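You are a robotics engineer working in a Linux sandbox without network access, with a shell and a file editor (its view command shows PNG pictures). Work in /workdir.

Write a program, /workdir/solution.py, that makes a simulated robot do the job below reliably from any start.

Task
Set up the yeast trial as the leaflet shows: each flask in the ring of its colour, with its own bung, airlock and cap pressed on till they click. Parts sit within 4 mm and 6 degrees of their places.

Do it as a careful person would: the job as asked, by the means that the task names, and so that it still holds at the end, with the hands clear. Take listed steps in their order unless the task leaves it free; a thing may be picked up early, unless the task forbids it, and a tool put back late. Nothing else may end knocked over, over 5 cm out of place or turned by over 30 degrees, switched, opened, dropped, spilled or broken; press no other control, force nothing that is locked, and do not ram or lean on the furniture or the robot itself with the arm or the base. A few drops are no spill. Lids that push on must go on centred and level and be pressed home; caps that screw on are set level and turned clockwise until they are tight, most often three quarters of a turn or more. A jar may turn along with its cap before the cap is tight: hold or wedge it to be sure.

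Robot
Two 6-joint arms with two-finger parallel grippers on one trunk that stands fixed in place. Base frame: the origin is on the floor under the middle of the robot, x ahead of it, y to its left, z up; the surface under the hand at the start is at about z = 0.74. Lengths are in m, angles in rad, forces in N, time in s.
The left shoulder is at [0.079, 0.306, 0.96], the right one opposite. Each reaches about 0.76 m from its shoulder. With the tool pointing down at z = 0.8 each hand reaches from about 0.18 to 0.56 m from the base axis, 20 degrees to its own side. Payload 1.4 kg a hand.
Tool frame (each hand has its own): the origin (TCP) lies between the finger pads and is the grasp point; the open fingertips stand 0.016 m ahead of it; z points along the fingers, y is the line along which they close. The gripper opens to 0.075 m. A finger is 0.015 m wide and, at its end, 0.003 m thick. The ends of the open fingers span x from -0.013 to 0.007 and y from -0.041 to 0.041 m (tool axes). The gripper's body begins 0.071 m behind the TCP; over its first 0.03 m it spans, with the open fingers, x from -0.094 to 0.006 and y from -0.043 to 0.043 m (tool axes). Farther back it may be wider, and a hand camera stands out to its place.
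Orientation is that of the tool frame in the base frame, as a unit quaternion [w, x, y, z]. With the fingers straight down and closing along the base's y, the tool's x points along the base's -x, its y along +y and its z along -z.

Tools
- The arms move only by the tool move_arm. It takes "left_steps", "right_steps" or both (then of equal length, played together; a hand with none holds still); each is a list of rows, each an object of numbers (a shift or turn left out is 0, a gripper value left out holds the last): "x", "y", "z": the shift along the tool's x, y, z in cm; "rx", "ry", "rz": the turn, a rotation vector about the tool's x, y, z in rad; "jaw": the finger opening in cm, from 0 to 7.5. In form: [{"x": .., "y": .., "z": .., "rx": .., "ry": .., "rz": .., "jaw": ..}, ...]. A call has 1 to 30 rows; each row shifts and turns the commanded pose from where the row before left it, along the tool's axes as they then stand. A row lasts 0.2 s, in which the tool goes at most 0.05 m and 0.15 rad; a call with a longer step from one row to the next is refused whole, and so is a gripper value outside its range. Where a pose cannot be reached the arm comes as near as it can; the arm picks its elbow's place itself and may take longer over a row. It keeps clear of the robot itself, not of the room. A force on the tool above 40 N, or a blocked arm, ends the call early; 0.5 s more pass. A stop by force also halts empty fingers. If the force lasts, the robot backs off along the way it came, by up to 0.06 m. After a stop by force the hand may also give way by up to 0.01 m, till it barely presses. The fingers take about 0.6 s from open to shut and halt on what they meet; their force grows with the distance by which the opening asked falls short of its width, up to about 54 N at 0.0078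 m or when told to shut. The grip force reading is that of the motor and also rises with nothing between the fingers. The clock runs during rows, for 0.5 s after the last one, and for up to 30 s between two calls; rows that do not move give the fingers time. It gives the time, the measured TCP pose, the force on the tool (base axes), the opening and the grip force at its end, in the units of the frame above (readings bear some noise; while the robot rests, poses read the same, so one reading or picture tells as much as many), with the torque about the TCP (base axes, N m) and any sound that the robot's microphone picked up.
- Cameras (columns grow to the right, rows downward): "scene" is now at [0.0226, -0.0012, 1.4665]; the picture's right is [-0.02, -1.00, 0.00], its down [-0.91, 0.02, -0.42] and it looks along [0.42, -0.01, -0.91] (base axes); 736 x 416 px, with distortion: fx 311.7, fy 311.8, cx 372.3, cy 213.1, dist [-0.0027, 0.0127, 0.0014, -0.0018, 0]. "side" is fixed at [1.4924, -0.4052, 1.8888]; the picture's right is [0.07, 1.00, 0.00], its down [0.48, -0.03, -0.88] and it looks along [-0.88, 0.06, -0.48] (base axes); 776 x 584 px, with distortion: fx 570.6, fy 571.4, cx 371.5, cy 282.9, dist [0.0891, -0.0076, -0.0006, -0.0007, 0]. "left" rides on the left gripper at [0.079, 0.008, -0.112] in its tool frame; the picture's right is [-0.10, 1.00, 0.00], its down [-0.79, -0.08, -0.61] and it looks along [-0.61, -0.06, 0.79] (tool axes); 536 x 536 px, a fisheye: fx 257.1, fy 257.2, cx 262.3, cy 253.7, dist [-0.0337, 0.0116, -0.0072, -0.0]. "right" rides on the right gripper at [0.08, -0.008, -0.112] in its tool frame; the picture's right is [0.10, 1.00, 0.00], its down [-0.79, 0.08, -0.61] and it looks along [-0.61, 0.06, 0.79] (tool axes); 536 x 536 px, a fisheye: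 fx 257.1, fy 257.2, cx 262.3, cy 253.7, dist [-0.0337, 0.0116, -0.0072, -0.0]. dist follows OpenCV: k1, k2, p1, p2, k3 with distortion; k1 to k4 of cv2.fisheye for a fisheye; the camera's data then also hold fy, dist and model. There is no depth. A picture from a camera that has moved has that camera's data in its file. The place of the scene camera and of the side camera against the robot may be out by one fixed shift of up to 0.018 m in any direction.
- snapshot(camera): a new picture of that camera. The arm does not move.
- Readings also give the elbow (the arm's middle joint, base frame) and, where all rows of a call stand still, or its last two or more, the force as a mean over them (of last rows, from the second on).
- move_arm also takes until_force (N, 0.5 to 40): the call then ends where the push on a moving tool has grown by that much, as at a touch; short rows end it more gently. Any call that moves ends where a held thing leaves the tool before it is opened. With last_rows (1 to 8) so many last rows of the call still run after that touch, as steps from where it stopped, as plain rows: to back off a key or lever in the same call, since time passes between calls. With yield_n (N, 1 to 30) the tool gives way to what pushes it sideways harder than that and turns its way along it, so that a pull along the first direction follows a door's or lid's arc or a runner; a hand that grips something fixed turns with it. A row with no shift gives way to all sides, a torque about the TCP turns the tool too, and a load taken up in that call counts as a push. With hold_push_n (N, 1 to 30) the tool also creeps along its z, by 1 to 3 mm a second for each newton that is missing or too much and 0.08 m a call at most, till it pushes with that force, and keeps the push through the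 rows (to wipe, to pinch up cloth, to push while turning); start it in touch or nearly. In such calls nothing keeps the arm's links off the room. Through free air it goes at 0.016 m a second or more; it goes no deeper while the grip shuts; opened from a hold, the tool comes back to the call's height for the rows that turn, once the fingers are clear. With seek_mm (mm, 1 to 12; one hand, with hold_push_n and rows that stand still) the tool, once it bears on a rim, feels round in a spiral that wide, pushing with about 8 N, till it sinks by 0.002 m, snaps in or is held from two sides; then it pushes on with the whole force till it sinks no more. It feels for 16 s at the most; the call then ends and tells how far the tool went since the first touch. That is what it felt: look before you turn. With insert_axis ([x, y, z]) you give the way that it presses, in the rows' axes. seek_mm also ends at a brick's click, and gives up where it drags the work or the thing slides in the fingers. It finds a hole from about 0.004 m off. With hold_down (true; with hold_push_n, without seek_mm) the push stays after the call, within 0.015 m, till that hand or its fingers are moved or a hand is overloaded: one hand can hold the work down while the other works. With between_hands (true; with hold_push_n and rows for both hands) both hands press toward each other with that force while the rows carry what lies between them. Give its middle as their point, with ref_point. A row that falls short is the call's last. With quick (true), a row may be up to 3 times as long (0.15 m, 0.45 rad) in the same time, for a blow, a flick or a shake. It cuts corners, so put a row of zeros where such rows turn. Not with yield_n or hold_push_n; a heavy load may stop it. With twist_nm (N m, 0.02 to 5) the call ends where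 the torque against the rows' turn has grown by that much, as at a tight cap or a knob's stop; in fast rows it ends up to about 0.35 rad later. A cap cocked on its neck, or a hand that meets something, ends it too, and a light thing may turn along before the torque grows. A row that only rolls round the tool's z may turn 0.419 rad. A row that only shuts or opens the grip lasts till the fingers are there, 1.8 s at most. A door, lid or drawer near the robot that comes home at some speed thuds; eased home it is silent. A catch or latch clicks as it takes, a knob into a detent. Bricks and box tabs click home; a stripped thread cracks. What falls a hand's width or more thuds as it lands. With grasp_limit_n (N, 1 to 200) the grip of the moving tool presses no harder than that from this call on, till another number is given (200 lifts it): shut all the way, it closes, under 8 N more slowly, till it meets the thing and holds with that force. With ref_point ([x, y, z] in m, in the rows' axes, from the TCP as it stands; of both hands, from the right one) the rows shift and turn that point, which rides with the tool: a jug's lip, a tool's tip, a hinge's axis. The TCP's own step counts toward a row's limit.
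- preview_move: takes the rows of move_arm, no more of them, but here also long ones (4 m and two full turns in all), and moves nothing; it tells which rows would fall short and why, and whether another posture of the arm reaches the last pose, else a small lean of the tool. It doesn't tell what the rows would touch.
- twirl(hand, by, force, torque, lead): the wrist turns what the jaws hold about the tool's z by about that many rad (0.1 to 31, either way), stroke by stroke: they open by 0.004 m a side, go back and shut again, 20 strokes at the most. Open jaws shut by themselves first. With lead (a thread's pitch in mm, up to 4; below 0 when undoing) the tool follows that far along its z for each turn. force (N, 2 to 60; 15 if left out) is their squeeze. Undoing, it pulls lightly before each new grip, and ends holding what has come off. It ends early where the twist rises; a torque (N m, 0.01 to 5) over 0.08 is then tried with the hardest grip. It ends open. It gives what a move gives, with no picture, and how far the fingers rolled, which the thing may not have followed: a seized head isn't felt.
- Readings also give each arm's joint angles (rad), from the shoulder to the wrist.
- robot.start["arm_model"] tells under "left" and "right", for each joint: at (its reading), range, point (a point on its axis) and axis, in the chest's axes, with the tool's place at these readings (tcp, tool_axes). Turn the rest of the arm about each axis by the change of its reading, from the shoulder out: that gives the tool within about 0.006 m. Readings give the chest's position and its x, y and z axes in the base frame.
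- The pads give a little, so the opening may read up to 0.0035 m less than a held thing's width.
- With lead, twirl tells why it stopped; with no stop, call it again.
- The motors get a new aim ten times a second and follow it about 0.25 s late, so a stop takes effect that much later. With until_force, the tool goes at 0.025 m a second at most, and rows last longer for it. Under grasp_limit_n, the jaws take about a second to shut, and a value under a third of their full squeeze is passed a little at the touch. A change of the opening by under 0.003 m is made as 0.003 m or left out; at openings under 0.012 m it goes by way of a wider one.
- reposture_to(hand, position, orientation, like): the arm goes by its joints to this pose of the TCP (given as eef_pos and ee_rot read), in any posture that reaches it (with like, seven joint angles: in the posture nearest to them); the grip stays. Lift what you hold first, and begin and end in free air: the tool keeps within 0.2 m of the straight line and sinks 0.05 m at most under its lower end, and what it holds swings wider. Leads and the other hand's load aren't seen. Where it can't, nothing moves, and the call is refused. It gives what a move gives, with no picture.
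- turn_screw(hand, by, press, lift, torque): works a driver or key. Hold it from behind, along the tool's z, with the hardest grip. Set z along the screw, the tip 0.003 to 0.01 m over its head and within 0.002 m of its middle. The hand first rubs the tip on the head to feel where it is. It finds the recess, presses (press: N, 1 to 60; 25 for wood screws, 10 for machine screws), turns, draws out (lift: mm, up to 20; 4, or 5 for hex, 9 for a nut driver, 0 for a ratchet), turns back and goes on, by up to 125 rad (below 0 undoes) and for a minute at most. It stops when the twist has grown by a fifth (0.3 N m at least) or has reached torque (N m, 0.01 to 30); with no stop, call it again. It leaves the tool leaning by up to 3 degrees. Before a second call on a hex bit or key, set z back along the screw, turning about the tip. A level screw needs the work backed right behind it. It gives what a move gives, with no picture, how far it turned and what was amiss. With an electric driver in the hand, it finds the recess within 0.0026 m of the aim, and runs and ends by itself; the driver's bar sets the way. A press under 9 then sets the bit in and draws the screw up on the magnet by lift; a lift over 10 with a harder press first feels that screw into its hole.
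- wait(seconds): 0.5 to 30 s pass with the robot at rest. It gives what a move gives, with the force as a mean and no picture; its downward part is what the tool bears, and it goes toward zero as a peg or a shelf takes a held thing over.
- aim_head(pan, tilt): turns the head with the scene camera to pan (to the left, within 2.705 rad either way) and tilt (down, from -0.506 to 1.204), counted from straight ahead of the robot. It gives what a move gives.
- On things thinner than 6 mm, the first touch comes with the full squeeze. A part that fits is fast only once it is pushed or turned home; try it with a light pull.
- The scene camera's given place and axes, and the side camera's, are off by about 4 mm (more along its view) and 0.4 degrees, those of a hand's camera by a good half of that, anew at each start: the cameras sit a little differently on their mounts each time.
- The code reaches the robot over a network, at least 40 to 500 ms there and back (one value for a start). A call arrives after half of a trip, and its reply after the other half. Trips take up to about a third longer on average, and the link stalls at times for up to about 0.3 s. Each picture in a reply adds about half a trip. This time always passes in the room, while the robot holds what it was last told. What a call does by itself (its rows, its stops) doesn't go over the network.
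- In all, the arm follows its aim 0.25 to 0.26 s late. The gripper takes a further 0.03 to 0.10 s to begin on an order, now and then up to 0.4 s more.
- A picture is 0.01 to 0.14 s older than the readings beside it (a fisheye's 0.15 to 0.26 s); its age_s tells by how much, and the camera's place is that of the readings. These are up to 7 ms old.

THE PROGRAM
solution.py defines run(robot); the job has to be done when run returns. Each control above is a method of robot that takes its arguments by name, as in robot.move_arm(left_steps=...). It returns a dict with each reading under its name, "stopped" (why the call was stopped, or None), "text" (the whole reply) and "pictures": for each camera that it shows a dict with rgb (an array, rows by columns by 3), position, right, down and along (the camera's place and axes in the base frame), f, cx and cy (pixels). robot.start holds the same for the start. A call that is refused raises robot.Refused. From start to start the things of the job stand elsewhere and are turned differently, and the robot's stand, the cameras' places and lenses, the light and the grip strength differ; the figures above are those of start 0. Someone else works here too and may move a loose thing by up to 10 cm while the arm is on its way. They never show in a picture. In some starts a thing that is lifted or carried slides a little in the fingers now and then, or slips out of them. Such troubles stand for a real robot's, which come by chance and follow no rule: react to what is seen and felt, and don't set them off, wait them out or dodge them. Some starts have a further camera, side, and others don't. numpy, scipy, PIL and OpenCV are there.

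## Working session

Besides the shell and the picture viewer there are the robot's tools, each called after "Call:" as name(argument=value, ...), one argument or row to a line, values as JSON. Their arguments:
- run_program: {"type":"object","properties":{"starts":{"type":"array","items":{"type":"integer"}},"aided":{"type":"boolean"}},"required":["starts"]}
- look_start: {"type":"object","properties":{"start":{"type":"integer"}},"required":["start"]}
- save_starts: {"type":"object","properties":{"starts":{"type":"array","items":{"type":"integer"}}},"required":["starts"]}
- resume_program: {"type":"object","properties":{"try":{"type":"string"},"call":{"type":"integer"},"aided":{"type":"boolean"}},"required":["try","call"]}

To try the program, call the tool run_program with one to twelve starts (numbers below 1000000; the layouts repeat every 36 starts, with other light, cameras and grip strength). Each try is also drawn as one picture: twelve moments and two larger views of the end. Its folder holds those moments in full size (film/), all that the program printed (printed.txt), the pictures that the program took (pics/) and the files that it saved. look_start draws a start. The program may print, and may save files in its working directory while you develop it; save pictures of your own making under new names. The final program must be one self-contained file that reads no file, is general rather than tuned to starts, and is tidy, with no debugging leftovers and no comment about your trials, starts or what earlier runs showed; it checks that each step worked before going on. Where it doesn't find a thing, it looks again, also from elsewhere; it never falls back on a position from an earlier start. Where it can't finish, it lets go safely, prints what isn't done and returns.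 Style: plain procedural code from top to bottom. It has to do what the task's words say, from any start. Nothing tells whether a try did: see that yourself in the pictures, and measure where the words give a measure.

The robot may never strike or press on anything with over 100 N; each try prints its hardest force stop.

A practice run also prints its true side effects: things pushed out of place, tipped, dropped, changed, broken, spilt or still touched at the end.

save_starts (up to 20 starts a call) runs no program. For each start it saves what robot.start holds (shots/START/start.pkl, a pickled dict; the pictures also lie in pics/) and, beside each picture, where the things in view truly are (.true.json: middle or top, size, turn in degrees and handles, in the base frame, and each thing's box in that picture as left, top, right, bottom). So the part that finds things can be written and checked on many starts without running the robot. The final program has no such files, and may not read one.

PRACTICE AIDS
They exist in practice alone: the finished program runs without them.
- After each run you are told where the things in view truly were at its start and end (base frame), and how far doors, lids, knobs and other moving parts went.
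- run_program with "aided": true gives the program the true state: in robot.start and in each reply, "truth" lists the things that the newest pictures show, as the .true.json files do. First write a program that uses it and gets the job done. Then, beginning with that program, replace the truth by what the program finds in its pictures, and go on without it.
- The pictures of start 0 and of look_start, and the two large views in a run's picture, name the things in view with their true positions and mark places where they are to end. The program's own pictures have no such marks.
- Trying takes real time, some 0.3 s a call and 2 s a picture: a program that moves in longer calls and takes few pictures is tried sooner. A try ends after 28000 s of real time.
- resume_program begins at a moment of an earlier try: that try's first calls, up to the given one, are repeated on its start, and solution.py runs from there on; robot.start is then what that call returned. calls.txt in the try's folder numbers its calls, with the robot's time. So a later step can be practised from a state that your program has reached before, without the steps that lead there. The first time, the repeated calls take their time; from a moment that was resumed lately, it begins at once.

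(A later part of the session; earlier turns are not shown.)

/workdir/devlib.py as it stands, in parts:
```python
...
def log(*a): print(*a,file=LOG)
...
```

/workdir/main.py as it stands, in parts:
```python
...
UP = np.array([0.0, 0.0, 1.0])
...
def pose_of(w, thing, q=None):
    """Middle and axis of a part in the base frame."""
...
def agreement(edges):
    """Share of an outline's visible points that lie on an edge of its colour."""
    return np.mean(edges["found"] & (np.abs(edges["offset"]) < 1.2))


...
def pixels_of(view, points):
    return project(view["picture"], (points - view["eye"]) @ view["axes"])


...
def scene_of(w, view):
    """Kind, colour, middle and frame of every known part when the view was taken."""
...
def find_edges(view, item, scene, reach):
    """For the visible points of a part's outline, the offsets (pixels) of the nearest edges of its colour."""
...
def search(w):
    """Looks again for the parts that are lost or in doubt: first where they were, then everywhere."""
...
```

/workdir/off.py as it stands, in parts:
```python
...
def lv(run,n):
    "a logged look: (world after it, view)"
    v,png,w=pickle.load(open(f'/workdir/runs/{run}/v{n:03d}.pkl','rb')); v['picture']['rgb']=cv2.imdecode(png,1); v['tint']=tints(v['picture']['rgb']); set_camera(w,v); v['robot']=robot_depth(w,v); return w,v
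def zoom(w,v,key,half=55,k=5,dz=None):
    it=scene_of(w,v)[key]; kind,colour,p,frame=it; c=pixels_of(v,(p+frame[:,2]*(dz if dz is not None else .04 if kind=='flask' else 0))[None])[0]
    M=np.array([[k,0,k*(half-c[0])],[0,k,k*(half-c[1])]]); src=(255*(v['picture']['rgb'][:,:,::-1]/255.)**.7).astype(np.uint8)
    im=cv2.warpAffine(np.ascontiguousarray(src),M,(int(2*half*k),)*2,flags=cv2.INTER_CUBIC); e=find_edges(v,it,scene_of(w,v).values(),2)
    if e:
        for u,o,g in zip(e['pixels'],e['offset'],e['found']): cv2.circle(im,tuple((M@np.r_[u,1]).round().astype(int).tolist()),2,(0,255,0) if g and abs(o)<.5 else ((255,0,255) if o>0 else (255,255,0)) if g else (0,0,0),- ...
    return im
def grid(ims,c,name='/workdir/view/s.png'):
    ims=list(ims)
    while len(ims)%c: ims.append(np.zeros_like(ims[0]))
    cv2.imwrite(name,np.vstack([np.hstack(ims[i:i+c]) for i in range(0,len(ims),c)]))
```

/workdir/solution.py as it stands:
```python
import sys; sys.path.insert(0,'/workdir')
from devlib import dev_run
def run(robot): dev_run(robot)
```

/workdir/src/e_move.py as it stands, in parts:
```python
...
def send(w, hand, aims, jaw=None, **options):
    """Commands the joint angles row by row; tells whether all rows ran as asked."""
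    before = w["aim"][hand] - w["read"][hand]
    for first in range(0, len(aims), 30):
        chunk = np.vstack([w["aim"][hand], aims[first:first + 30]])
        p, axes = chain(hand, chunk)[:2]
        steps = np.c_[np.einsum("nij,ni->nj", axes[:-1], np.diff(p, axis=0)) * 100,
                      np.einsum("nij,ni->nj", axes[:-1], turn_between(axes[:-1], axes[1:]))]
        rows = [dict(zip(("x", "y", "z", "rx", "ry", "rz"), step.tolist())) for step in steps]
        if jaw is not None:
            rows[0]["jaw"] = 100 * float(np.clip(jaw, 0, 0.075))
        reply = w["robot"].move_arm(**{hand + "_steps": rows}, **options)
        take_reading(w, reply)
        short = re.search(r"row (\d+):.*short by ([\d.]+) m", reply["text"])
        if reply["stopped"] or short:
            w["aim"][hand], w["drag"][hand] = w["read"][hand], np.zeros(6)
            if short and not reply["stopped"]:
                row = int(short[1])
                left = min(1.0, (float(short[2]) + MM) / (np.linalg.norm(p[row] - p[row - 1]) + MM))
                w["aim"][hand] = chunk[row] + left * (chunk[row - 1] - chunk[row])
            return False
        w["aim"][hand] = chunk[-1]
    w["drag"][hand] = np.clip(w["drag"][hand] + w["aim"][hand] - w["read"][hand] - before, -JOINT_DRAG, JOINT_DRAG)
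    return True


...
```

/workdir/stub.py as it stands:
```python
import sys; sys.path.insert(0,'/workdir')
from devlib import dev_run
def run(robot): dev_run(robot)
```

Call:
run_program(
  starts=[2,3,5,6,7,8],
  aided=true,
)

```text
start 2: the program ran to its end; ended at 1126 s after 734 calls; force stops 0; side effects: none; picture: runs/020_start2/film.png
truly, at the start (base frame, m): flask carrier middle [0.521, 0.106, 0.755], turned -169.0 degrees; trial flask middle [0.614, 0.518, 0.809], turned 172.0 degrees; trial flask middle [0.576, 0.406, 0.809], turned -50.0 degrees; trial flask middle [0.522, 0.549, 0.809], turned -88.0 degrees; bored bung middle [0.368, 0.445, 0.756], turned -117.0 degrees; airlock middle [0.611, -0.037, 0.757], turned 160.0 degrees; dust cap middle [0.507, -0.209, 0.757], turned -11.0 degrees; bored bung middle [0.455, 0.512, 0.765], turned -6.0 degrees; airlock middle [0.461, 0.007, 0.756], turned -123.0 degrees; dust cap middle [0.418, -0.196, 0.757], turned -17.0 degrees; bored bung middle [0.447, 0.379, 0.765], turned 167.0 degrees; airlock middle [0.535, -0.353, 0.756], turned -42.0 degrees; dust cap middle [0.652, -0.191, 0.757], turned 26.0 degrees; parts board middle [0.547, -0.192, 0.759], turned -93.0 degrees; parts board middle [0.545, 0.467, 0.746], turned -88.0 degrees
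truly, at the end (base frame, m): flask carrier middle [0.521, 0.106, 0.755], turned -169.0 degrees; trial flask middle [0.614, 0.12, 0.814], turned 113.0 degrees; trial flask middle [0.522, 0.104, 0.814], turned -80.0 degrees; trial flask middle [0.433, 0.087, 0.814], turned -119.0 degrees; bored bung middle [0.614, 0.12, 0.872], turned -102.0 degrees; airlock middle [0.614, 0.12, 0.907], turned -11.0 degrees; dust cap middle [0.614, 0.12, 0.946], turned -51.0 degrees; bored bung middle [0.522, 0.103, 0.872], turned -57.0 degrees; airlock middle [0.522, 0.103, 0.907], turned -14.0 degrees; dust cap middle [0.522, 0.103, 0.946], turned 21.0 degrees; bored bung middle [0.433, 0.087, 0.872], turned 108.0 degrees; airlock middle [0.433, 0.087, 0.907], turned 36.0 degrees; dust cap middle [0.433, 0.087, 0.946], turned 106.0 degrees; parts board middle [0.545, 0.467, 0.746], turned -88.0 degrees; filter sheet middle [0.575, -0.637, 0.81], turned -90.0 degrees

start 3: the program ran to its end; ended at 1446 s after 792 calls; force stops 1, the hardest at 40 N; side effects: none; picture: runs/020_start3/film.png
truly, at the start (base frame, m): flask carrier middle [0.508, 0.077, 0.755], turned 139.0 degrees; trial flask middle [0.617, 0.341, 0.809], turned 178.0 degrees; trial flask middle [0.636, 0.483, 0.809], turned -110.0 degrees; trial flask middle [0.407, 0.485, 0.81], turned -93.0 degrees; bored bung middle [0.538, 0.306, 0.765], turned 81.0 degrees; airlock middle [0.404, -0.239, 0.765], turned 93.0 degrees; dust cap middle [0.625, -0.131, 0.757], turned -116.0 degrees; bored bung middle [0.54, 0.413, 0.765], turned 124.0 degrees; airlock middle [0.54, -0.117, 0.767], turned 146.0 degrees; dust cap middle [0.644, -0.3, 0.757], turned 175.0 degrees; bored bung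 middle [0.408, 0.409, 0.765], turned -68.0 degrees; airlock middle [0.398, -0.376, 0.766], turned 159.0 degrees; dust cap middle [0.455, -0.292, 0.757], turned 90.0 degrees; parts board middle [0.53, 0.403, 0.746], turned -88.0 degrees; parts board middle [0.516, -0.242, 0.759], turned -83.0 degrees
truly, at the end (base frame, m): flask carrier middle [0.509, 0.077, 0.755], turned 139.0 degrees; trial flask middle [0.578, 0.015, 0.814], turned 147.0 degrees; trial flask middle [0.508, 0.074, 0.814], turned -141.0 degrees; trial flask middle [0.438, 0.134, 0.814], turned 176.0 degrees; bored bung middle [0.579, 0.015, 0.872], turned 111.0 degrees; airlock middle [0.579, 0.015, 0.907], turned -140.0 degrees; dust cap middle [0.579, 0.015, 0.946], turned -116.0 degrees; bored bung middle [0.509, 0.074, 0.872], turned 90.0 degrees; airlock middle [0.509, 0.074, 0.907], turned 176.0 degrees; dust cap middle [0.508, 0.074, 0.946], turned -135.0 degrees; bored bung middle [0.438, 0.134, 0.872], turned -90.0 degrees; airlock middle [0.438, 0.134, 0.907], turned -64.0 degrees; dust cap middle [0.438, 0.134, 0.946], turned 39.0 degrees; parts board middle [0.53, 0.403, 0.746], turned -88.0 degrees; parts board middle [0.516, -0.242, 0.759], turned -83.0 degrees

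start 5: the program ran to its end; ended at 1003 s after 725 calls; force stops 0; side effects: none; picture: runs/020_start5/film.png
truly, at the start (base frame, m): flask carrier middle [0.482, -0.013, 0.755], turned 165.0 degrees; trial flask middle [0.545, 0.406, 0.809], turned 104.0 degrees; trial flask middle [0.471, 0.25, 0.809], turned -79.0 degrees; trial flask middle [0.341, 0.397, 0.809], turned 93.0 degrees; bored bung middle [0.317, 0.145, 0.756], turned 140.0 degrees; airlock middle [0.343, -0.465, 0.768], turned 119.0 degrees; dust cap middle [0.471, -0.318, 0.757], turned 146.0 degrees; bored bung middle [0.382, 0.324, 0.765], turned 161.0 degrees; airlock middle [0.49, -0.405, 0.765], turned 119.0 degrees; dust cap middle [0.4, -0.394, 0.757], turned -137.0 degrees; bored bung middle [0.475, 0.339, 0.765], turned 23.0 degrees; airlock middle [0.611, -0.364, 0.766], turned 17.0 degrees; dust cap middle [0.5, -0.236, 0.757], turned -81.0 degrees; parts board middle [0.475, 0.335, 0.746], turned -79.0 degrees; parts board middle [0.49, -0.344, 0.759], turned -90.0 degrees
truly, at the end (base frame, m): flask carrier middle [0.482, -0.013, 0.755], turned 165.0 degrees; trial flask middle [0.569, -0.04, 0.814], turned 44.0 degrees; trial flask middle [0.481, -0.016, 0.814], turned -140.0 degrees; trial flask middle [0.393, 0.008, 0.814], turned -17.0 degrees; bored bung middle [0.568, -0.039, 0.872], turned 120.0 degrees; airlock middle [0.568, -0.039, 0.907], turned -126.0 degrees; dust cap middle [0.568, -0.039, 0.946], turned -84.0 degrees; bored bung middle [0.481, -0.016, 0.872], turned 91.0 degrees; airlock middle [0.481, -0.016, 0.907], turned -69.0 degrees; dust cap middle [0.481, -0.016, 0.946], turned -126.0 degrees; bored bung middle [0.393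, 0.008, 0.872], turned 4.0 degrees; airlock middle [0.393, 0.008, 0.907], turned 159.0 degrees; dust cap middle [0.393, 0.008, 0.946], turned -40.0 degrees; parts board middle [0.475, 0.335, 0.746], turned -79.0 degrees; parts board middle [0.49, -0.344, 0.759], turned -90.0 degrees

start 6: the program ran to its end; ended at 1116 s after 724 calls; force stops 0; side effects: none; picture: runs/020_start6/film.png
truly, at the start (base frame, m): flask carrier middle [0.449, -0.043, 0.755], turned -12.0 degrees; trial flask middle [0.56, 0.255, 0.809], turned 169.0 degrees; trial flask middle [0.455, 0.241, 0.809], turned -96.0 degrees; trial flask middle [0.491, 0.388, 0.809], turned 154.0 degrees; bored bung middle [0.345, 0.191, 0.765], turned 32.0 degrees; airlock middle [0.611, -0.421, 0.765], turned 113.0 degrees; dust cap middle [0.429, -0.441, 0.757], turned -119.0 degrees; bored bung middle [0.365, 0.415, 0.765], turned -103.0 degrees; airlock middle [0.348, -0.473, 0.765], turned 146.0 degrees; dust cap middle [0.491, -0.313, 0.757], turned 150.0 degrees; bored bung middle [0.387, 0.331, 0.765], turned -95.0 degrees; airlock middle [0.605, -0.249, 0.765], turned 150.0 degrees; dust cap middle [0.342, -0.268, 0.757], turned -142.0 degrees; parts board middle [0.473, 0.315, 0.746], turned -86.0 degrees; parts board middle [0.48, -0.355, 0.759], turned -87.0 degrees
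truly, at the end (base frame, m): flask carrier middle [0.449, -0.043, 0.755], turned -12.0 degrees; trial flask middle [0.362, -0.02, 0.814], turned 147.0 degrees; trial flask middle [0.451, -0.04, 0.814], turned -165.0 degrees; trial flask middle [0.539, -0.06, 0.814], turned 75.0 degrees; bored bung middle [0.362, -0.02, 0.872], turned 72.0 degrees; airlock middle [0.362, -0.02, 0.907], turned 168.0 degrees; dust cap middle [0.362, -0.02, 0.946], turned -9.0 degrees; bored bung middle [0.452, -0.041, 0.872], turned 127.0 degrees; airlock middle [0.452, -0.041, 0.907], turned 148.0 degrees; dust cap middle [0.452, -0.041, 0.946], turned -150.0 degrees; bored bung middle [0.539, -0.061, 0.872], turned -113.0 degrees; airlock middle [0.539, -0.061, 0.907], turned -88.0 degrees; dust cap middle [0.539, -0.061, 0.946], turned -143.0 degrees; parts board middle [0.48, -0.356, 0.759], turned -87.0 degrees; parts board middle [0.473, 0.315, 0.746], turned -86.0 degrees

start 7: the program ran to its end; ended at 1620 s after 916 calls; force stops 2, the hardest at 40 N; side effects: none; picture: runs/020_start7/film.png
truly, at the start (base frame, m): flask carrier middle [0.454, 0.017, 0.755], turned -23.0 degrees; trial flask middle [0.523, 0.484, 0.809], turned 103.0 degrees; trial flask middle [0.424, 0.35, 0.809], turned 87.0 degrees; trial flask middle [0.416, 0.504, 0.809], turned -87.0 degrees; bored bung middle [0.341, 0.343, 0.765], turned -87.0 degrees; airlock middle [0.34, -0.224, 0.765], turned -179.0 degrees; dust cap middle [0.445, -0.233, 0.757], turned -41.0 degrees; bored bung middle [0.303, 0.529, 0.765], turned -167.0 degrees; airlock middle [0.56, -0.352, 0.765], turned -139.0 degrees; dust cap middle [0.297, -0.354, 0.757], turned 76.0 degrees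; bored bung middle [0.583, 0.346, 0.765], turned 84.0 degrees; airlock middle [0.54, -0.271, 0.765], turned -6.0 degrees; dust cap middle [0.436, -0.374, 0.757], turned -85.0 degrees; parts board middle [0.441, 0.424, 0.746], turned -87.0 degrees; parts board middle [0.422, -0.276, 0.759], turned -88.0 degrees; white wine taster middle [0.44, 0.387, 0.559], turned -90.0 degrees
truly, at the end (base frame, m): flask carrier middle [0.454, 0.017, 0.755], turned -24.0 degrees; trial flask middle [0.37, 0.056, 0.814], turned 63.0 degrees; trial flask middle [0.456, 0.019, 0.814], turned 74.0 degrees; trial flask middle [0.54, -0.017, 0.814], turned -109.0 degrees; bored bung middle [0.37, 0.056, 0.872], turned -168.0 degrees; airlock middle [0.37, 0.056, 0.907], turned 86.0 degrees; dust cap middle [0.37, 0.056, 0.946], turned -41.0 degrees; bored bung middle [0.456, 0.019, 0.872], turned 68.0 degrees; airlock middle [0.456, 0.019, 0.907], turned 42.0 degrees; dust cap middle [0.455, 0.019, 0.946], turned -124.0 degrees; bored bung middle [0.54, -0.017, 0.872], turned -96.0 degrees; airlock middle [0.54, -0.017, 0.907], turned -18.0 degrees; dust cap middle [0.54, -0.017, 0.946], turned 25.0 degrees; parts board middle [0.441, 0.424, 0.746], turned -87.0 degrees; parts board middle [0.422, -0.276, 0.759], turned -87.0 degrees; filter sheet middle [0.475, -0.687, 0.81], turned -90.0 degrees

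start 8: the program ran to its end; ended at 1243 s after 786 calls; force stops 0; side effects: none; picture: runs/020_start8/film.png
truly, at the start (base frame, m): flask carrier middle [0.45, -0.013, 0.755], turned 14.0 degrees; trial flask middle [0.509, 0.314, 0.809], turned -168.0 degrees; trial flask middle [0.392, 0.25, 0.809], turned 95.0 degrees; trial flask middle [0.45, 0.408, 0.809], turned -84.0 degrees; bored bung middle [0.623, 0.226, 0.765], turned -17.0 degrees; airlock middle [0.424, -0.414, 0.765], turned -26.0 degrees; dust cap middle [0.362, -0.293, 0.757], turned -34.0 degrees; bored bung middle [0.571, 0.431, 0.765], turned 34.0 degrees; airlock middle [0.626, -0.276, 0.765], turned 87.0 degrees; dust cap middle [0.485, -0.428, 0.757], turned 35.0 degrees; bored bung middle [0.33, 0.13, 0.756], turned -19.0 degrees; airlock middle [0.612, -0.452, 0.765], turned -150.0 degrees; dust cap middle [0.355, -0.463, 0.757], turned -124.0 degrees; parts board middle [0.478, 0.328, 0.746], turned -84.0 degrees; parts board middle [0.487, -0.353, 0.759], turned -88.0 degrees
truly, at the end (base frame, m): flask carrier middle [0.45, -0.013, 0.755], turned 15.0 degrees; trial flask middle [0.362, -0.034, 0.814], turned 142.0 degrees; trial flask middle [0.45, -0.009, 0.814], turned 15.0 degrees; trial flask middle [0.537, 0.013, 0.814], turned -95.0 degrees; bored bung middle [0.361, -0.034, 0.872], turned -7.0 degrees; airlock middle [0.361, -0.034, 0.907], turned 141.0 degrees; dust cap middle [0.361, -0.034, 0.946], turned 5.0 degrees; bored bung middle [0.451, -0.009, 0.872], turned -17.0 degrees; airlock middle [0.451, -0.009, 0.907], turned 164.0 degrees; dust cap middle [0.451, -0.009, 0.946], turned 124.0 degrees; bored bung middle [0.538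, 0.013, 0.872], turned -29.0 degrees; airlock middle [0.538, 0.013, 0.907], turned 36.0 degrees; dust cap middle [0.538, 0.013, 0.946], turned 26.0 degrees; parts board middle [0.487, -0.353, 0.759], turned -88.0 degrees; parts board middle [0.478, 0.328, 0.746], turned -84.0 degrees
```

```bash
cd /workdir; python sm.py 020 1300
```

```text
2:  rfL yfL bfL rbL ybL bbL yaR baR S437 [blue ring] raR~ raL ycL bcR rcR~ rcL <@683 All three flasks are set up.>
3:  rfL yfL bfL rbL ybL FORCE#324 bbL raR~ raL baR SLIP#493 <@473 the part did not come up> S496 [blue airlock] yaR baR rcR ycR bcR <@735 All three flasks are set up.>
5:  rfL yfL bfL rbR ybL bbL raR yaR baR rcR S602 [blue cap] ycR bcR <@666 All three flasks are set up.>
6:  bfL yfL rfL bbL ybL rbL baR yaR raR bcR ycR rcR <@671 All three flasks are set up.>
7:  bfL yfL rfL S199 [blue ring] bbL <@211 the blue flask is not where it was> S250 [blue flask] bbL <@261 the blue flask is not where it was> S300 [blue flask] ybL FORCE#354 rbL FORCE#406 bbL <@414 the blue flask is not where it was> bbL <@450 the blue flask is not where it was> S487 [blue flask] bbL baR yaR SLIP#629 <@610 no free way for the right arm> S632 [yellow airlock] raL yaR bcR ycR rcR <@860 All three flasks are set up.>
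8:  bfL yfL rfL bbR ybL rbL <@302 the red bung did not click> rbR! yaR S470 [yellow ring] raR S539 [yellow ring] baR~ baR ycR rcR bcR <@734 All three flasks are set up.>
```

```bash
cd /workdir
cat > seg.py <<'EOF'
"log lines around a call: python seg.py run n [before after] [c]"
import sys,re
run,n=sys.argv[1],int(sys.argv[2]); b,a=(int(sys.argv[3]),int(sys.argv[4])) if len(sys.argv)>4 else (12,8)
if sys.argv[-1]=='c':
    for l in open(f'/workdir/runs/{run}/c.txt'):
        if n-b<=int(l.split()[0])<=n+a and ' wait ' not in l: print(l.strip().replace('move_arm ','').replace("_steps'",'')[:210])
else:
    cur=0
    for l in open(f'/workdir/runs/{run}/log.txt'):
        m=re.search(r'(?:#|CK )(\d+)',l); cur=int(m[1]) if m else cur
        if n-b<=cur<=n+a: print(l.rstrip()[:230])
EOF
python seg.py 020_start3 324 16 12; python seg.py 020_start3 324 6 3 c; python seg.py 020_start7 354 14 10;  python seg.py 020_start7 354 5 2 c; python seg.py 020_start7 406 5 2 c
```

```text
  look#308 r fy54/0.94 by56/0.80 [0.0mm 0.2d] [0.1mm 0.0d] ([0.509, 0.073, 0.897], 1)
  lower from [ 0.1  0.2 20.3 -0.  -0.1]
  lowered 10.8 [ 0.7 -0.4 10.8 -0.2  0.2]
  give 5.2
  #324 move_arm ['heard: snap', 'stopped in row 9 (left hand): the force on the tool passed its limit at 40 N (the readings are from after the stop); the commanded pose is now the measured one']
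  pressed True Fmax 5.6 calls 7 gap 0.0319 [ 0.5 -0.5  0.4 -0.9  0.1]
  look#330 r fy42/0.95 by39/1.00 [1.1mm 0.3d] [0.8mm 0.1d] ([0.508, 0.073, 0.873], 2)
  look#332 l fy32/0.75 by38/0.92 [0.7mm 0.0d] [0.4mm 0.0d] ([0.508, 0.073, 0.873], 2)
  done True [ 0.  -0.4  0.4 -0.2 -0.1] ([0.508, 0.073, 0.873], 2)
CK 332
== blue bung left gam 15 cost 0.4 gap 51   t=596.4
318 {'left: 3} 571.6 l [0.5039, 0.0723, 0.9029] g0.0322 f18.1 F[-2.8, 1.0, 2.5] []
319 {'left: 2} 573.0 l [0.5042, 0.0737, 0.9047] g0.0322 f17.7 F[2.2, -0.9, 1.3] []
320 {'left: 4, 'grasp_limit_n': 34} 574.8 l [0.5036, 0.0729, 0.905] g0.0319 f31.5 F[-2.9, 1.2, -0.5] []
321 {'left: 5} 576.7 l [0.503, 0.0716, 0.8961] g0.0319 f31.8 F[-2.4, 2.2, 5.6] []
322 {'left: 8} 579.4 l [0.5035, 0.073, 0.8957] g0.0319 f31.9 F[-8.2, 5.0, 2.5] []
323 {'left: 12} 582.8 l [0.5037, 0.0728, 0.895] g0.0319 f31.8 F[0.2, -0.8, 5.5] []
324 {'left: 14} 585.5 l [0.5038, 0.072, 0.8926] g0.0319 f31.8 F[1.3, -1.0, 1.1] ['heard: snap', 'stopped in row 9 (left hand): the force on the tool passed its limit at 40 N (the readings are from after the sto
325 {'left: 2} 586.9 l [0.5037, 0.072, 0.8924] g0.0319 f31.7 F[0.7, -0.7, 1.4] []
326 {'left: 2} 588.2 l [0.5036, 0.0718, 0.8924] g0.0319 f31.9 F[1.4, -0.8, 1.5] []
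327 {'left: 4} 590.3 l [0.5028, 0.0722, 0.8916] g0.0508 f0.0 F[0.2, 0.6, 0.8] []
  look#342 r fy56/0.96 by61/0.80 [0.1mm 0.1d] [0.1mm 0.0d] ([0.455, 0.019, 0.895], 1)
  lower from [-0.5  0.1 22.8 -0.  -0.1]
  lowered 10.5 [ 0.6  0.  10.5 -0.2  0.2]
  give 5.1
  #354 move_arm ['heard: snap', 'stopped in row 8 (left hand): the force on the tool passed its limit at 40 N (the readings are from after the stop); the commanded pose is now the measured one']
  pressed True Fmax 7.1 calls 7 gap 0.0328 [ 0.2 -0.8 -0.7 -0.6 -0.4]
  look#360 r fy44/0.98 by38/0.95 [1.0mm 0.2d] [1.0mm 0.1d] ([0.456, 0.019, 0.872], 1)
  look#362 l fy27/0.70 by36/0.83 [0.2mm 0.2d] [0.4mm 0.0d] ([0.456, 0.019, 0.872], 1)
  done True [-0.1 -0.2 -0.1 -0.3 -0.1] ([0.456, 0.019, 0.872], 1)
CK 362
== red bung left gam 15 cost 0.4 gap 51   t=633.2
349 {'left: 3} 611.3 l [0.4538, 0.0187, 0.9061] g0.0329 f17.9 F[-2.2, 2.1, -0.4] []
350 {'left: 4, 'grasp_limit_n': 34} 613.0 l [0.4538, 0.0187, 0.9061] g0.0328 f31.0 F[-1.1, -0.7, 0.8] []
351 {'left: 4} 614.7 l [0.4533, 0.0183, 0.8986] g0.0328 f31.7 F[2.2, -2.5, 7.1] []
352 {'left: 8} 617.4 l [0.4543, 0.0193, 0.8979] g0.0328 f31.6 F[5.5, -4.6, 7.0] []
353 {'left: 12} 620.7 l [0.4527, 0.0177, 0.8961] g0.0328 f31.0 F[-7.3, 6.2, 1.4] []
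354 {'left: 14} 623.0 l [0.4546, 0.0183, 0.8933] g0.0328 f31.0 F[3.6, -3.0, 2.4] ['heard: snap', 'stopped in row 8 (left hand): the force on the tool passed its limit at 40 N (the readings are from after the st
355 {'left: 2} 624.3 l [0.4544, 0.0182, 0.8932] g0.0328 f31.6 F[-0.7, 0.4, 2.0] []
356 {'left: 2} 625.6 l [0.4544, 0.0182, 0.8932] g0.0328 f31.1 F[0.5, -1.3, 1.2] []
401 {'left: 3} 700.7 l [0.3684, 0.059, 0.9041] g0.0332 f17.6 F[-0.5, 0.6, 0.4] []
402 {'left: 4, 'grasp_limit_n': 34} 702.4 l [0.3682, 0.0587, 0.9045] g0.033 f31.1 F[-0.9, 0.6, -0.9] []
403 {'left: 3} 703.9 l [0.3676, 0.0588, 0.8974] g0.0329 f31.3 F[0.4, -1.0, 6.9] []
404 {'left: 8} 706.5 l [0.3669, 0.0579, 0.8966] g0.0329 f31.3 F[3.5, -0.9, 6.3] []
405 {'left: 12} 709.8 l [0.3673, 0.0588, 0.8955] g0.0329 f32.0 F[0.1, 0.0, 4.4] []
406 {'left: 14} 712.1 l [0.3669, 0.0579, 0.8922] g0.033 f31.2 F[0.8, 0.3, 0.7] ['heard: snap', 'stopped in row 7 (left hand): the force on the tool passed its limit at 40 N (the readings are from after the stop
407 {'left: 2} 713.3 l [0.3669, 0.058, 0.8922] g0.033 f31.6 F[-0.1, 0.3, 1.3] []
408 {'left: 2} 714.6 l [0.3669, 0.058, 0.8922] g0.033 f31.2 F[-0.7, 0.1, 0.9] []
```

```bash
cd /workdir && grep -n "fb[0-9]*/0\.[0-5]" runs/020_start7/log.txt | cut -c1-150 | head -20; python seg.py 020_start8 340 22 22
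```

```text
6:  look#49 l fb74/0.53 [0.0mm 0.1d] ([0.416, 0.504, 0.809], 0)
21:  look#103 l rb100/0.67 fb60/0.50 [0.5mm 0.2d] [0.0mm 0.0d] ([0.54, -0.017, 0.814], 0)
64:  look#234 l fb50/0.08 bb66/0.89 [0.1mm 0.3d] [0.9mm 0.0d] ([0.543, -0.015, 0.928], 3)
78:  look#286 l fb50/0.00 bb70/0.87 [0.2mm 0.3d] [0.5mm 0.0d] ([0.542, -0.017, 0.929], 3)
130:  look#435 l fb62/0.11 bb82/0.83 [4.2mm 4.5d] [1.4mm 0.0d] ([0.541, -0.019, 0.922], 1)
142:  look#471 l fb56/0.00 bb71/0.83 [0.1mm 0.4d] [0.5mm 0.0d] ([0.539, -0.016, 0.924], 1)
156:  look#520 l fb60/0.33 bb76/0.72 [0.5mm 0.7d] [0.3mm 0.0d] ([0.539, -0.013, 0.924], 2)
158:  look#526 l fb57/0.39 bb77/0.79 [0.3mm 0.4d] [0.3mm 0.0d] ([0.541, -0.018, 0.903], 2)
  look#322 l br71/0.89 [0.9mm 0.6d] ([0.622, 0.226, 0.815], 0)
  look#325 l fr52/0.83 br70/0.86 [0.2mm 0.2d] [0.7mm 0.1d] ([0.363, -0.032, 0.93], 1)
  look#329 r fr42/0.95 br36/0.97 [0.2mm 0.0d] [0.8mm 0.0d] ([0.36, -0.033, 0.9], 1)
  look#331 l fr60/0.88 br66/0.89 [0.2mm 0.3d] [0.0mm 0.1d] ([0.36, -0.033, 0.9], 1)
  look#337 r fr42/0.93 br20/0.80 [0.0mm 0.1d] [0.1mm 0.0d] ([0.361, -0.034, 0.893], 0)
  lower from [ 0.4  0.4 21.4  0.3 -0.1]
  lowered 12.3 [ 0.8 -0.3 12.3 -0.3 -0.1]
  look#344 r fr42/0.95 br37/1.00 [2.5mm 2.7d] [0.5mm 0.0d] ([0.361, -0.035, 0.9], 1)
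  look#346 l fr60/0.87 br68/0.87 [2.6mm 1.6d] [0.1mm 0.1d] ([0.361, -0.035, 0.9], 1)
  look#352 r fr42/0.95 br20/0.90 [0.0mm 0.1d] [0.0mm 0.0d] ([0.361, -0.034, 0.896], 1)
  lower from [-1.5  1.5 20.4 -0.  -0. ]
  lowered 6.0 [-0.5  0.4  6.  -0.3  0.3]
  give 4.9
  pressed False Fmax 5.7 calls 9 gap 0.0329 [-0.9 -0.6  3.  -0.6  0.8]
```

```bash
cd /workdir && OPENBLAS_NUM_THREADS=1 python - <<'EOF'
from off import *
ims=[]
for run,n,key in [('020_start7',234,('flask','blue')),('020_start7',286,('flask','blue')),('020_start7',520,('flask','blue')),('020_start7',49,('flask','blue')),('020_start7',103,('flask','blue')),('020_start7',526,('flask','blue'))]:
    w,v=lv(run,n); ims.append(zoom(w,v,key,70,3))
grid(ims,3)
EOF
python seg.py 020_start8 370 8 30;python seg.py 020_start8 360 8 12 c
```

```text
  look#372 r fr33/0.94 br33/1.00 [0.5mm 0.9d] [0.1mm 0.0d] ([0.361, -0.034, 0.875], 1)
  look#374 l fr41/0.88 br44/0.98 [0.6mm 1.5d] [1.1mm 0.0d] ([0.361, -0.034, 0.875], 1)
PRINT Trying again: the red bung did not click
CK 376
== red bung right gam 23 cost 0.3 gap 51  PRESSONLY t=588.5
  look#380 r br39/1.00 [0.3mm 0.1d] ([0.361, -0.034, 0.875], 1)
  look#383 r br46/1.00 [0.1mm 0.3d] ([0.361, -0.034, 0.875], 1)
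  look#386 r br53/1.00 [0.1mm 0.2d] ([0.361, -0.034, 0.875], 1)
  grasped 0.0322 11.9 [-0.1 -0.   1.5]
  give 3.9
  #398 move_arm ['heard: snap']
  pressed True Fmax 4.7 calls 6 gap 0.0317 [-0.7  0.8 -0.4 -0.7 -0. ]
353 {'left: 2} 542.1 l [0.3567, -0.0297, 0.9074] g0.0331 f18.5 F[1.4, -1.6, 1.0] []
354 {'left: 3} 543.4 l [0.3575, -0.0285, 0.904] g0.0331 f18.6 F[0.0, 0.7, -0.1] []
355 {'left: 3} 544.7 l [0.3585, -0.029, 0.9002] g0.0331 f18.6 F[0.9, -4.4, 1.7] []
356 {'left: 3} 546.0 l [0.3588, -0.0295, 0.8964] g0.0331 f18.3 F[-0.4, 0.1, 1.9] []
357 {'left: 3} 547.4 l [0.3587, -0.0296, 0.8946] g0.0331 f18.6 F[-0.1, -0.9, 2.2] []
358 {'left: 3} 548.7 l [0.3591, -0.0297, 0.893] g0.0331 f18.4 F[0.6, -1.8, 3.8] []
359 {'left: 2} 549.8 l [0.3588, -0.0296, 0.8933] g0.0331 f18.0 F[-0.5, -2.5, 0.1] []
360 {'left: 4, 'grasp_limit_n': 34} 551.3 l [0.3587, -0.0297, 0.8932] g0.0329 f31.4 F[0.7, -1.9, 0.3] []
361 {'left: 3} 552.8 l [0.3586, -0.0296, 0.8917] g0.0329 f30.8 F[-3.9, 6.0, 4.3] []
362 {'left: 8} 555.3 l [0.3575, -0.0308, 0.8917] g0.0329 f31.9 F[2.6, -3.6, 4.9] []
363 {'left: 12} 558.4 l [0.3574, -0.0304, 0.89] g0.0329 f31.5 F[-3.0, 5.5, 4.5] []
364 {'left: 14} 561.9 l [0.3585, -0.0296, 0.8893] g0.0329 f31.7 F[-4.0, 4.3, 4.1] []
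365 {'left: 18} 566.2 l [0.3584, -0.0304, 0.8896] g0.0329 f31.4 F[-0.6, 0.8, 5.7] []
366 {'left: 20} 570.9 l [0.3587, -0.0304, 0.8897] g0.0329 f31.6 F[-0.3, -0.5, 5.3] []
367 {'left: 3} 572.3 l [0.3579, -0.0313, 0.8899] g0.0329 f31.2 F[-4.0, 6.0, -1.3] []
368 {'left: 2} 573.4 l [0.3585, -0.0307, 0.8902] g0.0329 f31.7 F[-0.2, 1.4, 0.5] []
369 {'left: 4} 575.1 l [0.3587, -0.0308, 0.8905] g0.0511 f0.2 F[-0.4, 0.4, 0.0] []
370 {'left: 6} 577.1 l [0.3288, -0.0357, 0.929] g0.0511 f0.1 F[1.2, 2.8, -2.7] []
```

View /workdir/view/s.png

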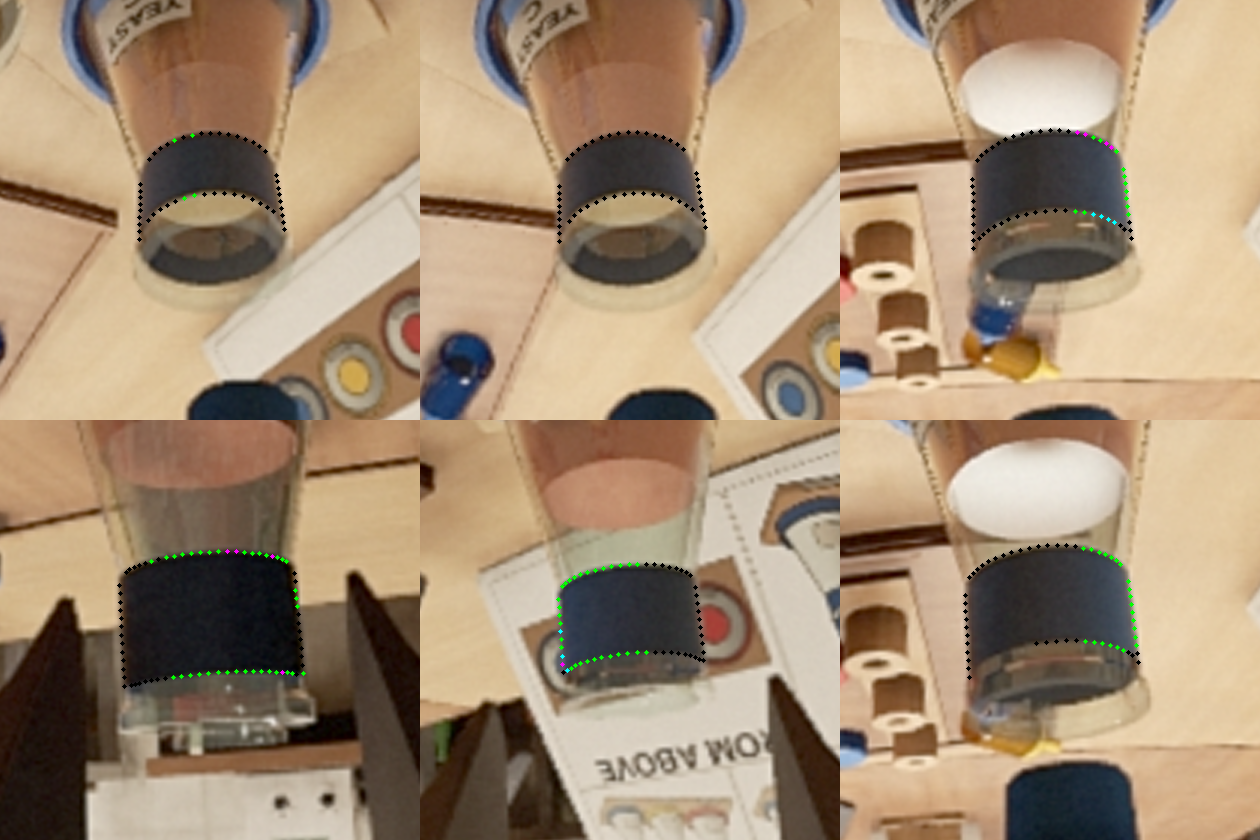

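```bash
cd /workdir && grep -n "cb[0-9]*/" runs/020_start5/log.txt | cut -c1-150 | head -8; python seg.py 020_start5 602 8 16;  grep -B6 "SEARCH" runs/020_start8/log.txt runs/020_start2/log.txt| cut -c20-170; python seg.py 020_start7 629 8 18; python seg.py 020_start3 493 8 10
```

```text
176:  look#554 r cr80/0.95 cb107/0.01 [0.0mm 0.0d] ([0.471, -0.318, 0.757], 0)
177:  look#557 r cr94/0.99 cb116/0.01 [0.0mm 0.1d] ([0.471, -0.318, 0.757], 0)
178:  look#560 r cr106/0.89 cb122/0.02 [0.0mm 0.1d] ([0.471, -0.318, 0.757], 0)
180:  look#567 r cr65/0.82 cb114/0.00 [0.8mm 0.2d] ([0.469, -0.319, 0.809], 1)
216:  look#671 r cb80/1.00 [0.1mm 0.0d] ([0.5, -0.264, 0.757], 0)
217:  look#674 r cb90/0.91 [0.0mm 0.0d] ([0.5, -0.264, 0.757], 0)
218:  look#677 r cb105/0.92 [0.0mm 0.0d] ([0.5, -0.264, 0.757], 0)
220:  look#684 r cb69/0.91 [0.5mm 0.3d] ([0.501, -0.263, 0.809], 0)
  #594 move_arm ['heard: snap']
  pressed True Fmax 6.9 calls 6 gap 0.0382 [-0.8  0.4  0.6  0.1 -0.1]
  look#600 l ar25/1.00 cr56/0.95 [0.3mm 0.1d] [0.4mm 0.0d] ([0.568, -0.039, 0.946], 0)
  look#602 r ar42/0.95 cr63/0.95 [0.4mm 0.1d] [0.3mm 0.0d] ([0.568, -0.039, 0.946], 0)
  done True [-0.1 -0.  -0.1 -0.1  0.1] ([0.568, -0.039, 0.946], 0)
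SEARCH 602 ['blue cap']
  missing []
CK 613
== yellow cap right gam 30 cost 0.5 gap 57   t=845.7
  look#617 r cy80/0.93 [0.1mm 0.0d] ([0.4, -0.394, 0.757], 0)
.txt-  give 5.8
.txt-  #462 move_arm ['heard: snap']
.txt-  pressed True Fmax 6.4 calls 6 gap 0.0311 [-0.6  1.1 -0.1 -0.4 -0.1]
.txt-  look#468 l by21/1.00 ay54/0.69 [0.7mm 0.0d] [0.4mm 0.1d] ([0.451, -0.009, 0.907], 0)
.txt-  look#470 r ry67/0.10 rb79/0.19 by13/1.00 ay62/0.84 [0.1mm 0.2d] [0.2mm 0.1d] ([0.451, -0.009, 0.907], 0)
.txt-  done True [-0.2 -0.1 -0.4  0.2 -0. ] ([0.451, -0.009, 0.907], 0)
.txt:SEARCH 470 ['yellow ring']

.txt-  give 5.2
.txt-  #531 move_arm ['heard: snap']
.txt-  pressed True Fmax 5.9 calls 7 gap 0.0308 [ 0.3  0.6 -0.1 -0.7  0.4]
.txt-  look#537 l br17/1.00 ar70/1.00 [0.6mm 0.1d] [0.6mm 0.1d] ([0.361, -0.034, 0.907], 0)
.txt-  look#539 r br20/0.70 ar80/0.55 [0.1mm 0.1d] [0.1mm 0.0d] ([0.361, -0.034, 0.907], 0)
.txt-  done True [ 0.  -0.   0.1 -0.1  0. ] ([0.361, -0.034, 0.907], 0)
.txt:SEARCH 539 ['yellow ring']

.txt-  give 6.6
.txt-  #429 move_arm ['heard: snap']
.txt-  pressed True Fmax 5.7 calls 6 gap 0.0311 [-0.8  2.7  1.4 -0.6 -0. ]
.txt-  look#435 l bb20/1.00 ab68/0.88 [0.6mm 0.1d] [0.6mm 0.1d] ([0.432, 0.087, 0.907], 0)
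.txt-  look#437 r rb66/0.03 bb18/0.72 ab79/0.58 [0.1mm 0.5d] [0.5mm 0.2d] ([0.432, 0.087, 0.907], 0)
.txt-  done True [-0.1  0.4  0.3 -0.1  0.2] ([0.432, 0.087, 0.907], 0)
.txt:SEARCH 437 ['blue ring']
  look#621 r ay96/0.82 [0.1mm 0.0d] ([0.56, -0.352, 0.765], 90)
  grasped 0.0312 26.2 [-0.4 -0.  -1. ]
  look#628 r ay81/0.90 [0.4mm 0.3d] ([0.561, -0.352, 0.816], 91)
  #629 move_arm ['stopped in row 7 (right hand): the held thing left the tool; the commanded pose is now the measured one']
PRINT Trying again: no free way for the right arm
SEARCH 632 ['yellow airlock']
  missing []
CK 642
== red airlock left gam -45 cost 0.8 gap 50   t=1129.0
  look#647 l ar93/0.88 [0.1mm 0.0d] ([0.34, -0.224, 0.765], 91)
  #493 move_arm ['stopped in row 5 (right hand): the held thing left the tool; the commanded pose is now the measured one']
PRINT Trying again: the part did not come up
SEARCH 496 ['blue airlock']
  missing []
```

```bash
cd /workdir && cat > t7.py <<'EOF'
"agreement of logged looks under other tints"
from off import *
import collections
def tints2(rgb,k):
    level = np.log(cv2.GaussianBlur(rgb.astype(np.float32), (0, 0), 0.6) + 8)
    a, b = level[..., 0] - level[..., 1], level[..., 1] - level[..., 2]
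    dark=np.clip(4.8-level[...,0],0,1)
    lead = dict(red=a - np.maximum(b, 0), yellow=b - 1.3 * np.maximum(a, 0) - 0.05, blue=-a - b+k*dark)
    return {colour: np.tanh(np.maximum(value, 0) / 0.7) for colour, value in lead.items()}
R=collections.defaultdict(list)
for f in sorted(glob.glob('runs/020_start*/v*.pkl'))[::3]:
    run,n=f.split('/')[1],int(f[-7:-4]); w,v=lv(run,n); sc=scene_of(w,v)
    for key in v['wanted']:
        row=[]
        for k in ((0,.25,.45) if key[1]=='blue' else (0,)):
            v['tint']=tints2(v['picture']['rgb'],k); e=find_edges(v,sc[key],sc.values(),2)
            row.append(agreement(e) if e and len(e['offset'])>=15 else np.nan)
        if not np.isnan(row[0]): R[key].append(row)
for key in sorted(R): A=np.array(R[key]); print(key,len(A),'mean',A.mean(0),'p5',np.percentile(A,5,axis=0),'min',A.min(0))
w,v=lv('020_start7',286); c=pixels_of(v,(pose_of(w,w['things']['flask','blue'])[0]+.034*UP)[None])[0].astype(int); print(v['picture']['rgb'][c[1]-16:c[1]+4:2,c[0]])
EOF
OPENBLAS_NUM_THREADS=1 python t7.py
```

```text
('airlock', 'blue') 35 mean [0.703 0.815 0.841] p5 [0.426 0.514 0.541] min [0.322 0.458 0.512]
('airlock', 'red') 36 mean [0.865] p5 [0.61] min [0.47]
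('airlock', 'yellow') 35 mean [0.845] p5 [0.64] min [0.59]
('bung', 'blue') 41 mean [0.875 0.884 0.883] p5 [0.719 0.741 0.741] min [0.6 0.6 0.6]
('bung', 'red') 33 mean [0.914] p5 [0.803] min [0.7]
('bung', 'yellow') 30 mean [0.885] p5 [0.716] min [0.581]
('cap', 'blue') 21 mean [0.897 0.934 0.935] p5 [0.733 0.755 0.755] min [0.723 0.741 0.724]
('cap', 'red') 23 mean [0.914] p5 [0.811] min [0.714]
('cap', 'yellow') 18 mean [0.855] p5 [0.768] min [0.711]
('flask', 'blue') 38 mean [0.732 0.858 0.876] p5 [0.3   0.56  0.656] min [0.    0.339 0.371]
('flask', 'red') 37 mean [0.951] p5 [0.865] min [0.818]
('flask', 'yellow') 33 mean [0.906] p5 [0.689] min [0.6]
('ring', 'blue') 14 mean [0.625 0.69  0.728] p5 [0.487 0.511 0.539] min [0.404 0.43  0.491]
('ring', 'red') 15 mean [0.73] p5 [0.575] min [0.548]
('ring', 'yellow') 15 mean [0.663] p5 [0.571] min [0.556]
[[ 26  24  23]
 [ 24  22  21]
 [ 26  24  22]
 [ 24  23  23]
 [ 26  24  23]
 [ 26  24  22]
 [ 27  25  24]
 [ 23  19  16]
 [ 98  81  55]
 [162 135  88]]
```

```bash
cd /workdir && grep -h "look#.* r[ryb][0-9]*/.* f[ryb]" runs/020_start5/log.txt | head -8 | cut -c1-100; OPENBLAS_NUM_THREADS=1 python - <<'EOF'
from off import *
import re
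ims=[]
for run in ('020_start5','020_start2'):
    L=[(int(m[1]),m[2]) for m in re.finditer(r'look#(\d+) . r([ryb])\d+/\S+ f[ryb]\S+ \[\S+ \S+\] \[',open(f'runs/{run}/log.txt').read())]
    for n,c in [L[i] for i in (0,1,7)]:
        w,v=lv(run,n); ims.append(zoom(w,v,('ring',dict(r='red',y='yellow',b='blue')[c]),62,4))
grid(ims,3)
EOF
```

```text
  look#62 l rr121/0.72 fr52/0.98 [0.1mm 0.1d] [1.4mm 0.0d] ([0.565, -0.039, 0.867], 1)
  look#66 r rr116/0.77 fr30/0.90 [0.7mm 0.0d] [0.2mm 0.0d] ([0.569, -0.042, 0.843], 1)
  look#68 l rr108/0.74 ry42/0.29 fr50/0.98 [0.2mm 0.0d] [0.0mm 0.0d] ([0.569, -0.042, 0.843], 1)
  look#75 r rr111/0.77 fr32/0.97 [0.1mm 0.1d] [0.1mm 0.0d] ([0.571, -0.038, 0.835], 1)
  look#83 r rr118/0.76 fr34/0.97 [1.1mm 0.6d] [0.2mm 0.0d] ([0.571, -0.039, 0.844], 1)
  look#85 l rr108/0.73 fr50/0.98 [1.1mm 0.6d] [0.1mm 0.0d] ([0.571, -0.039, 0.844], 1)
  look#88 r rr114/0.77 fr32/1.00 [0.1mm 0.1d] [0.0mm 0.0d] ([0.569, -0.039, 0.839], 1)
  look#104 r rr109/0.85 fr62/0.97 [0.7mm 0.5d] [0.1mm 0.0d] ([0.569, -0.039, 0.814], 0)
```

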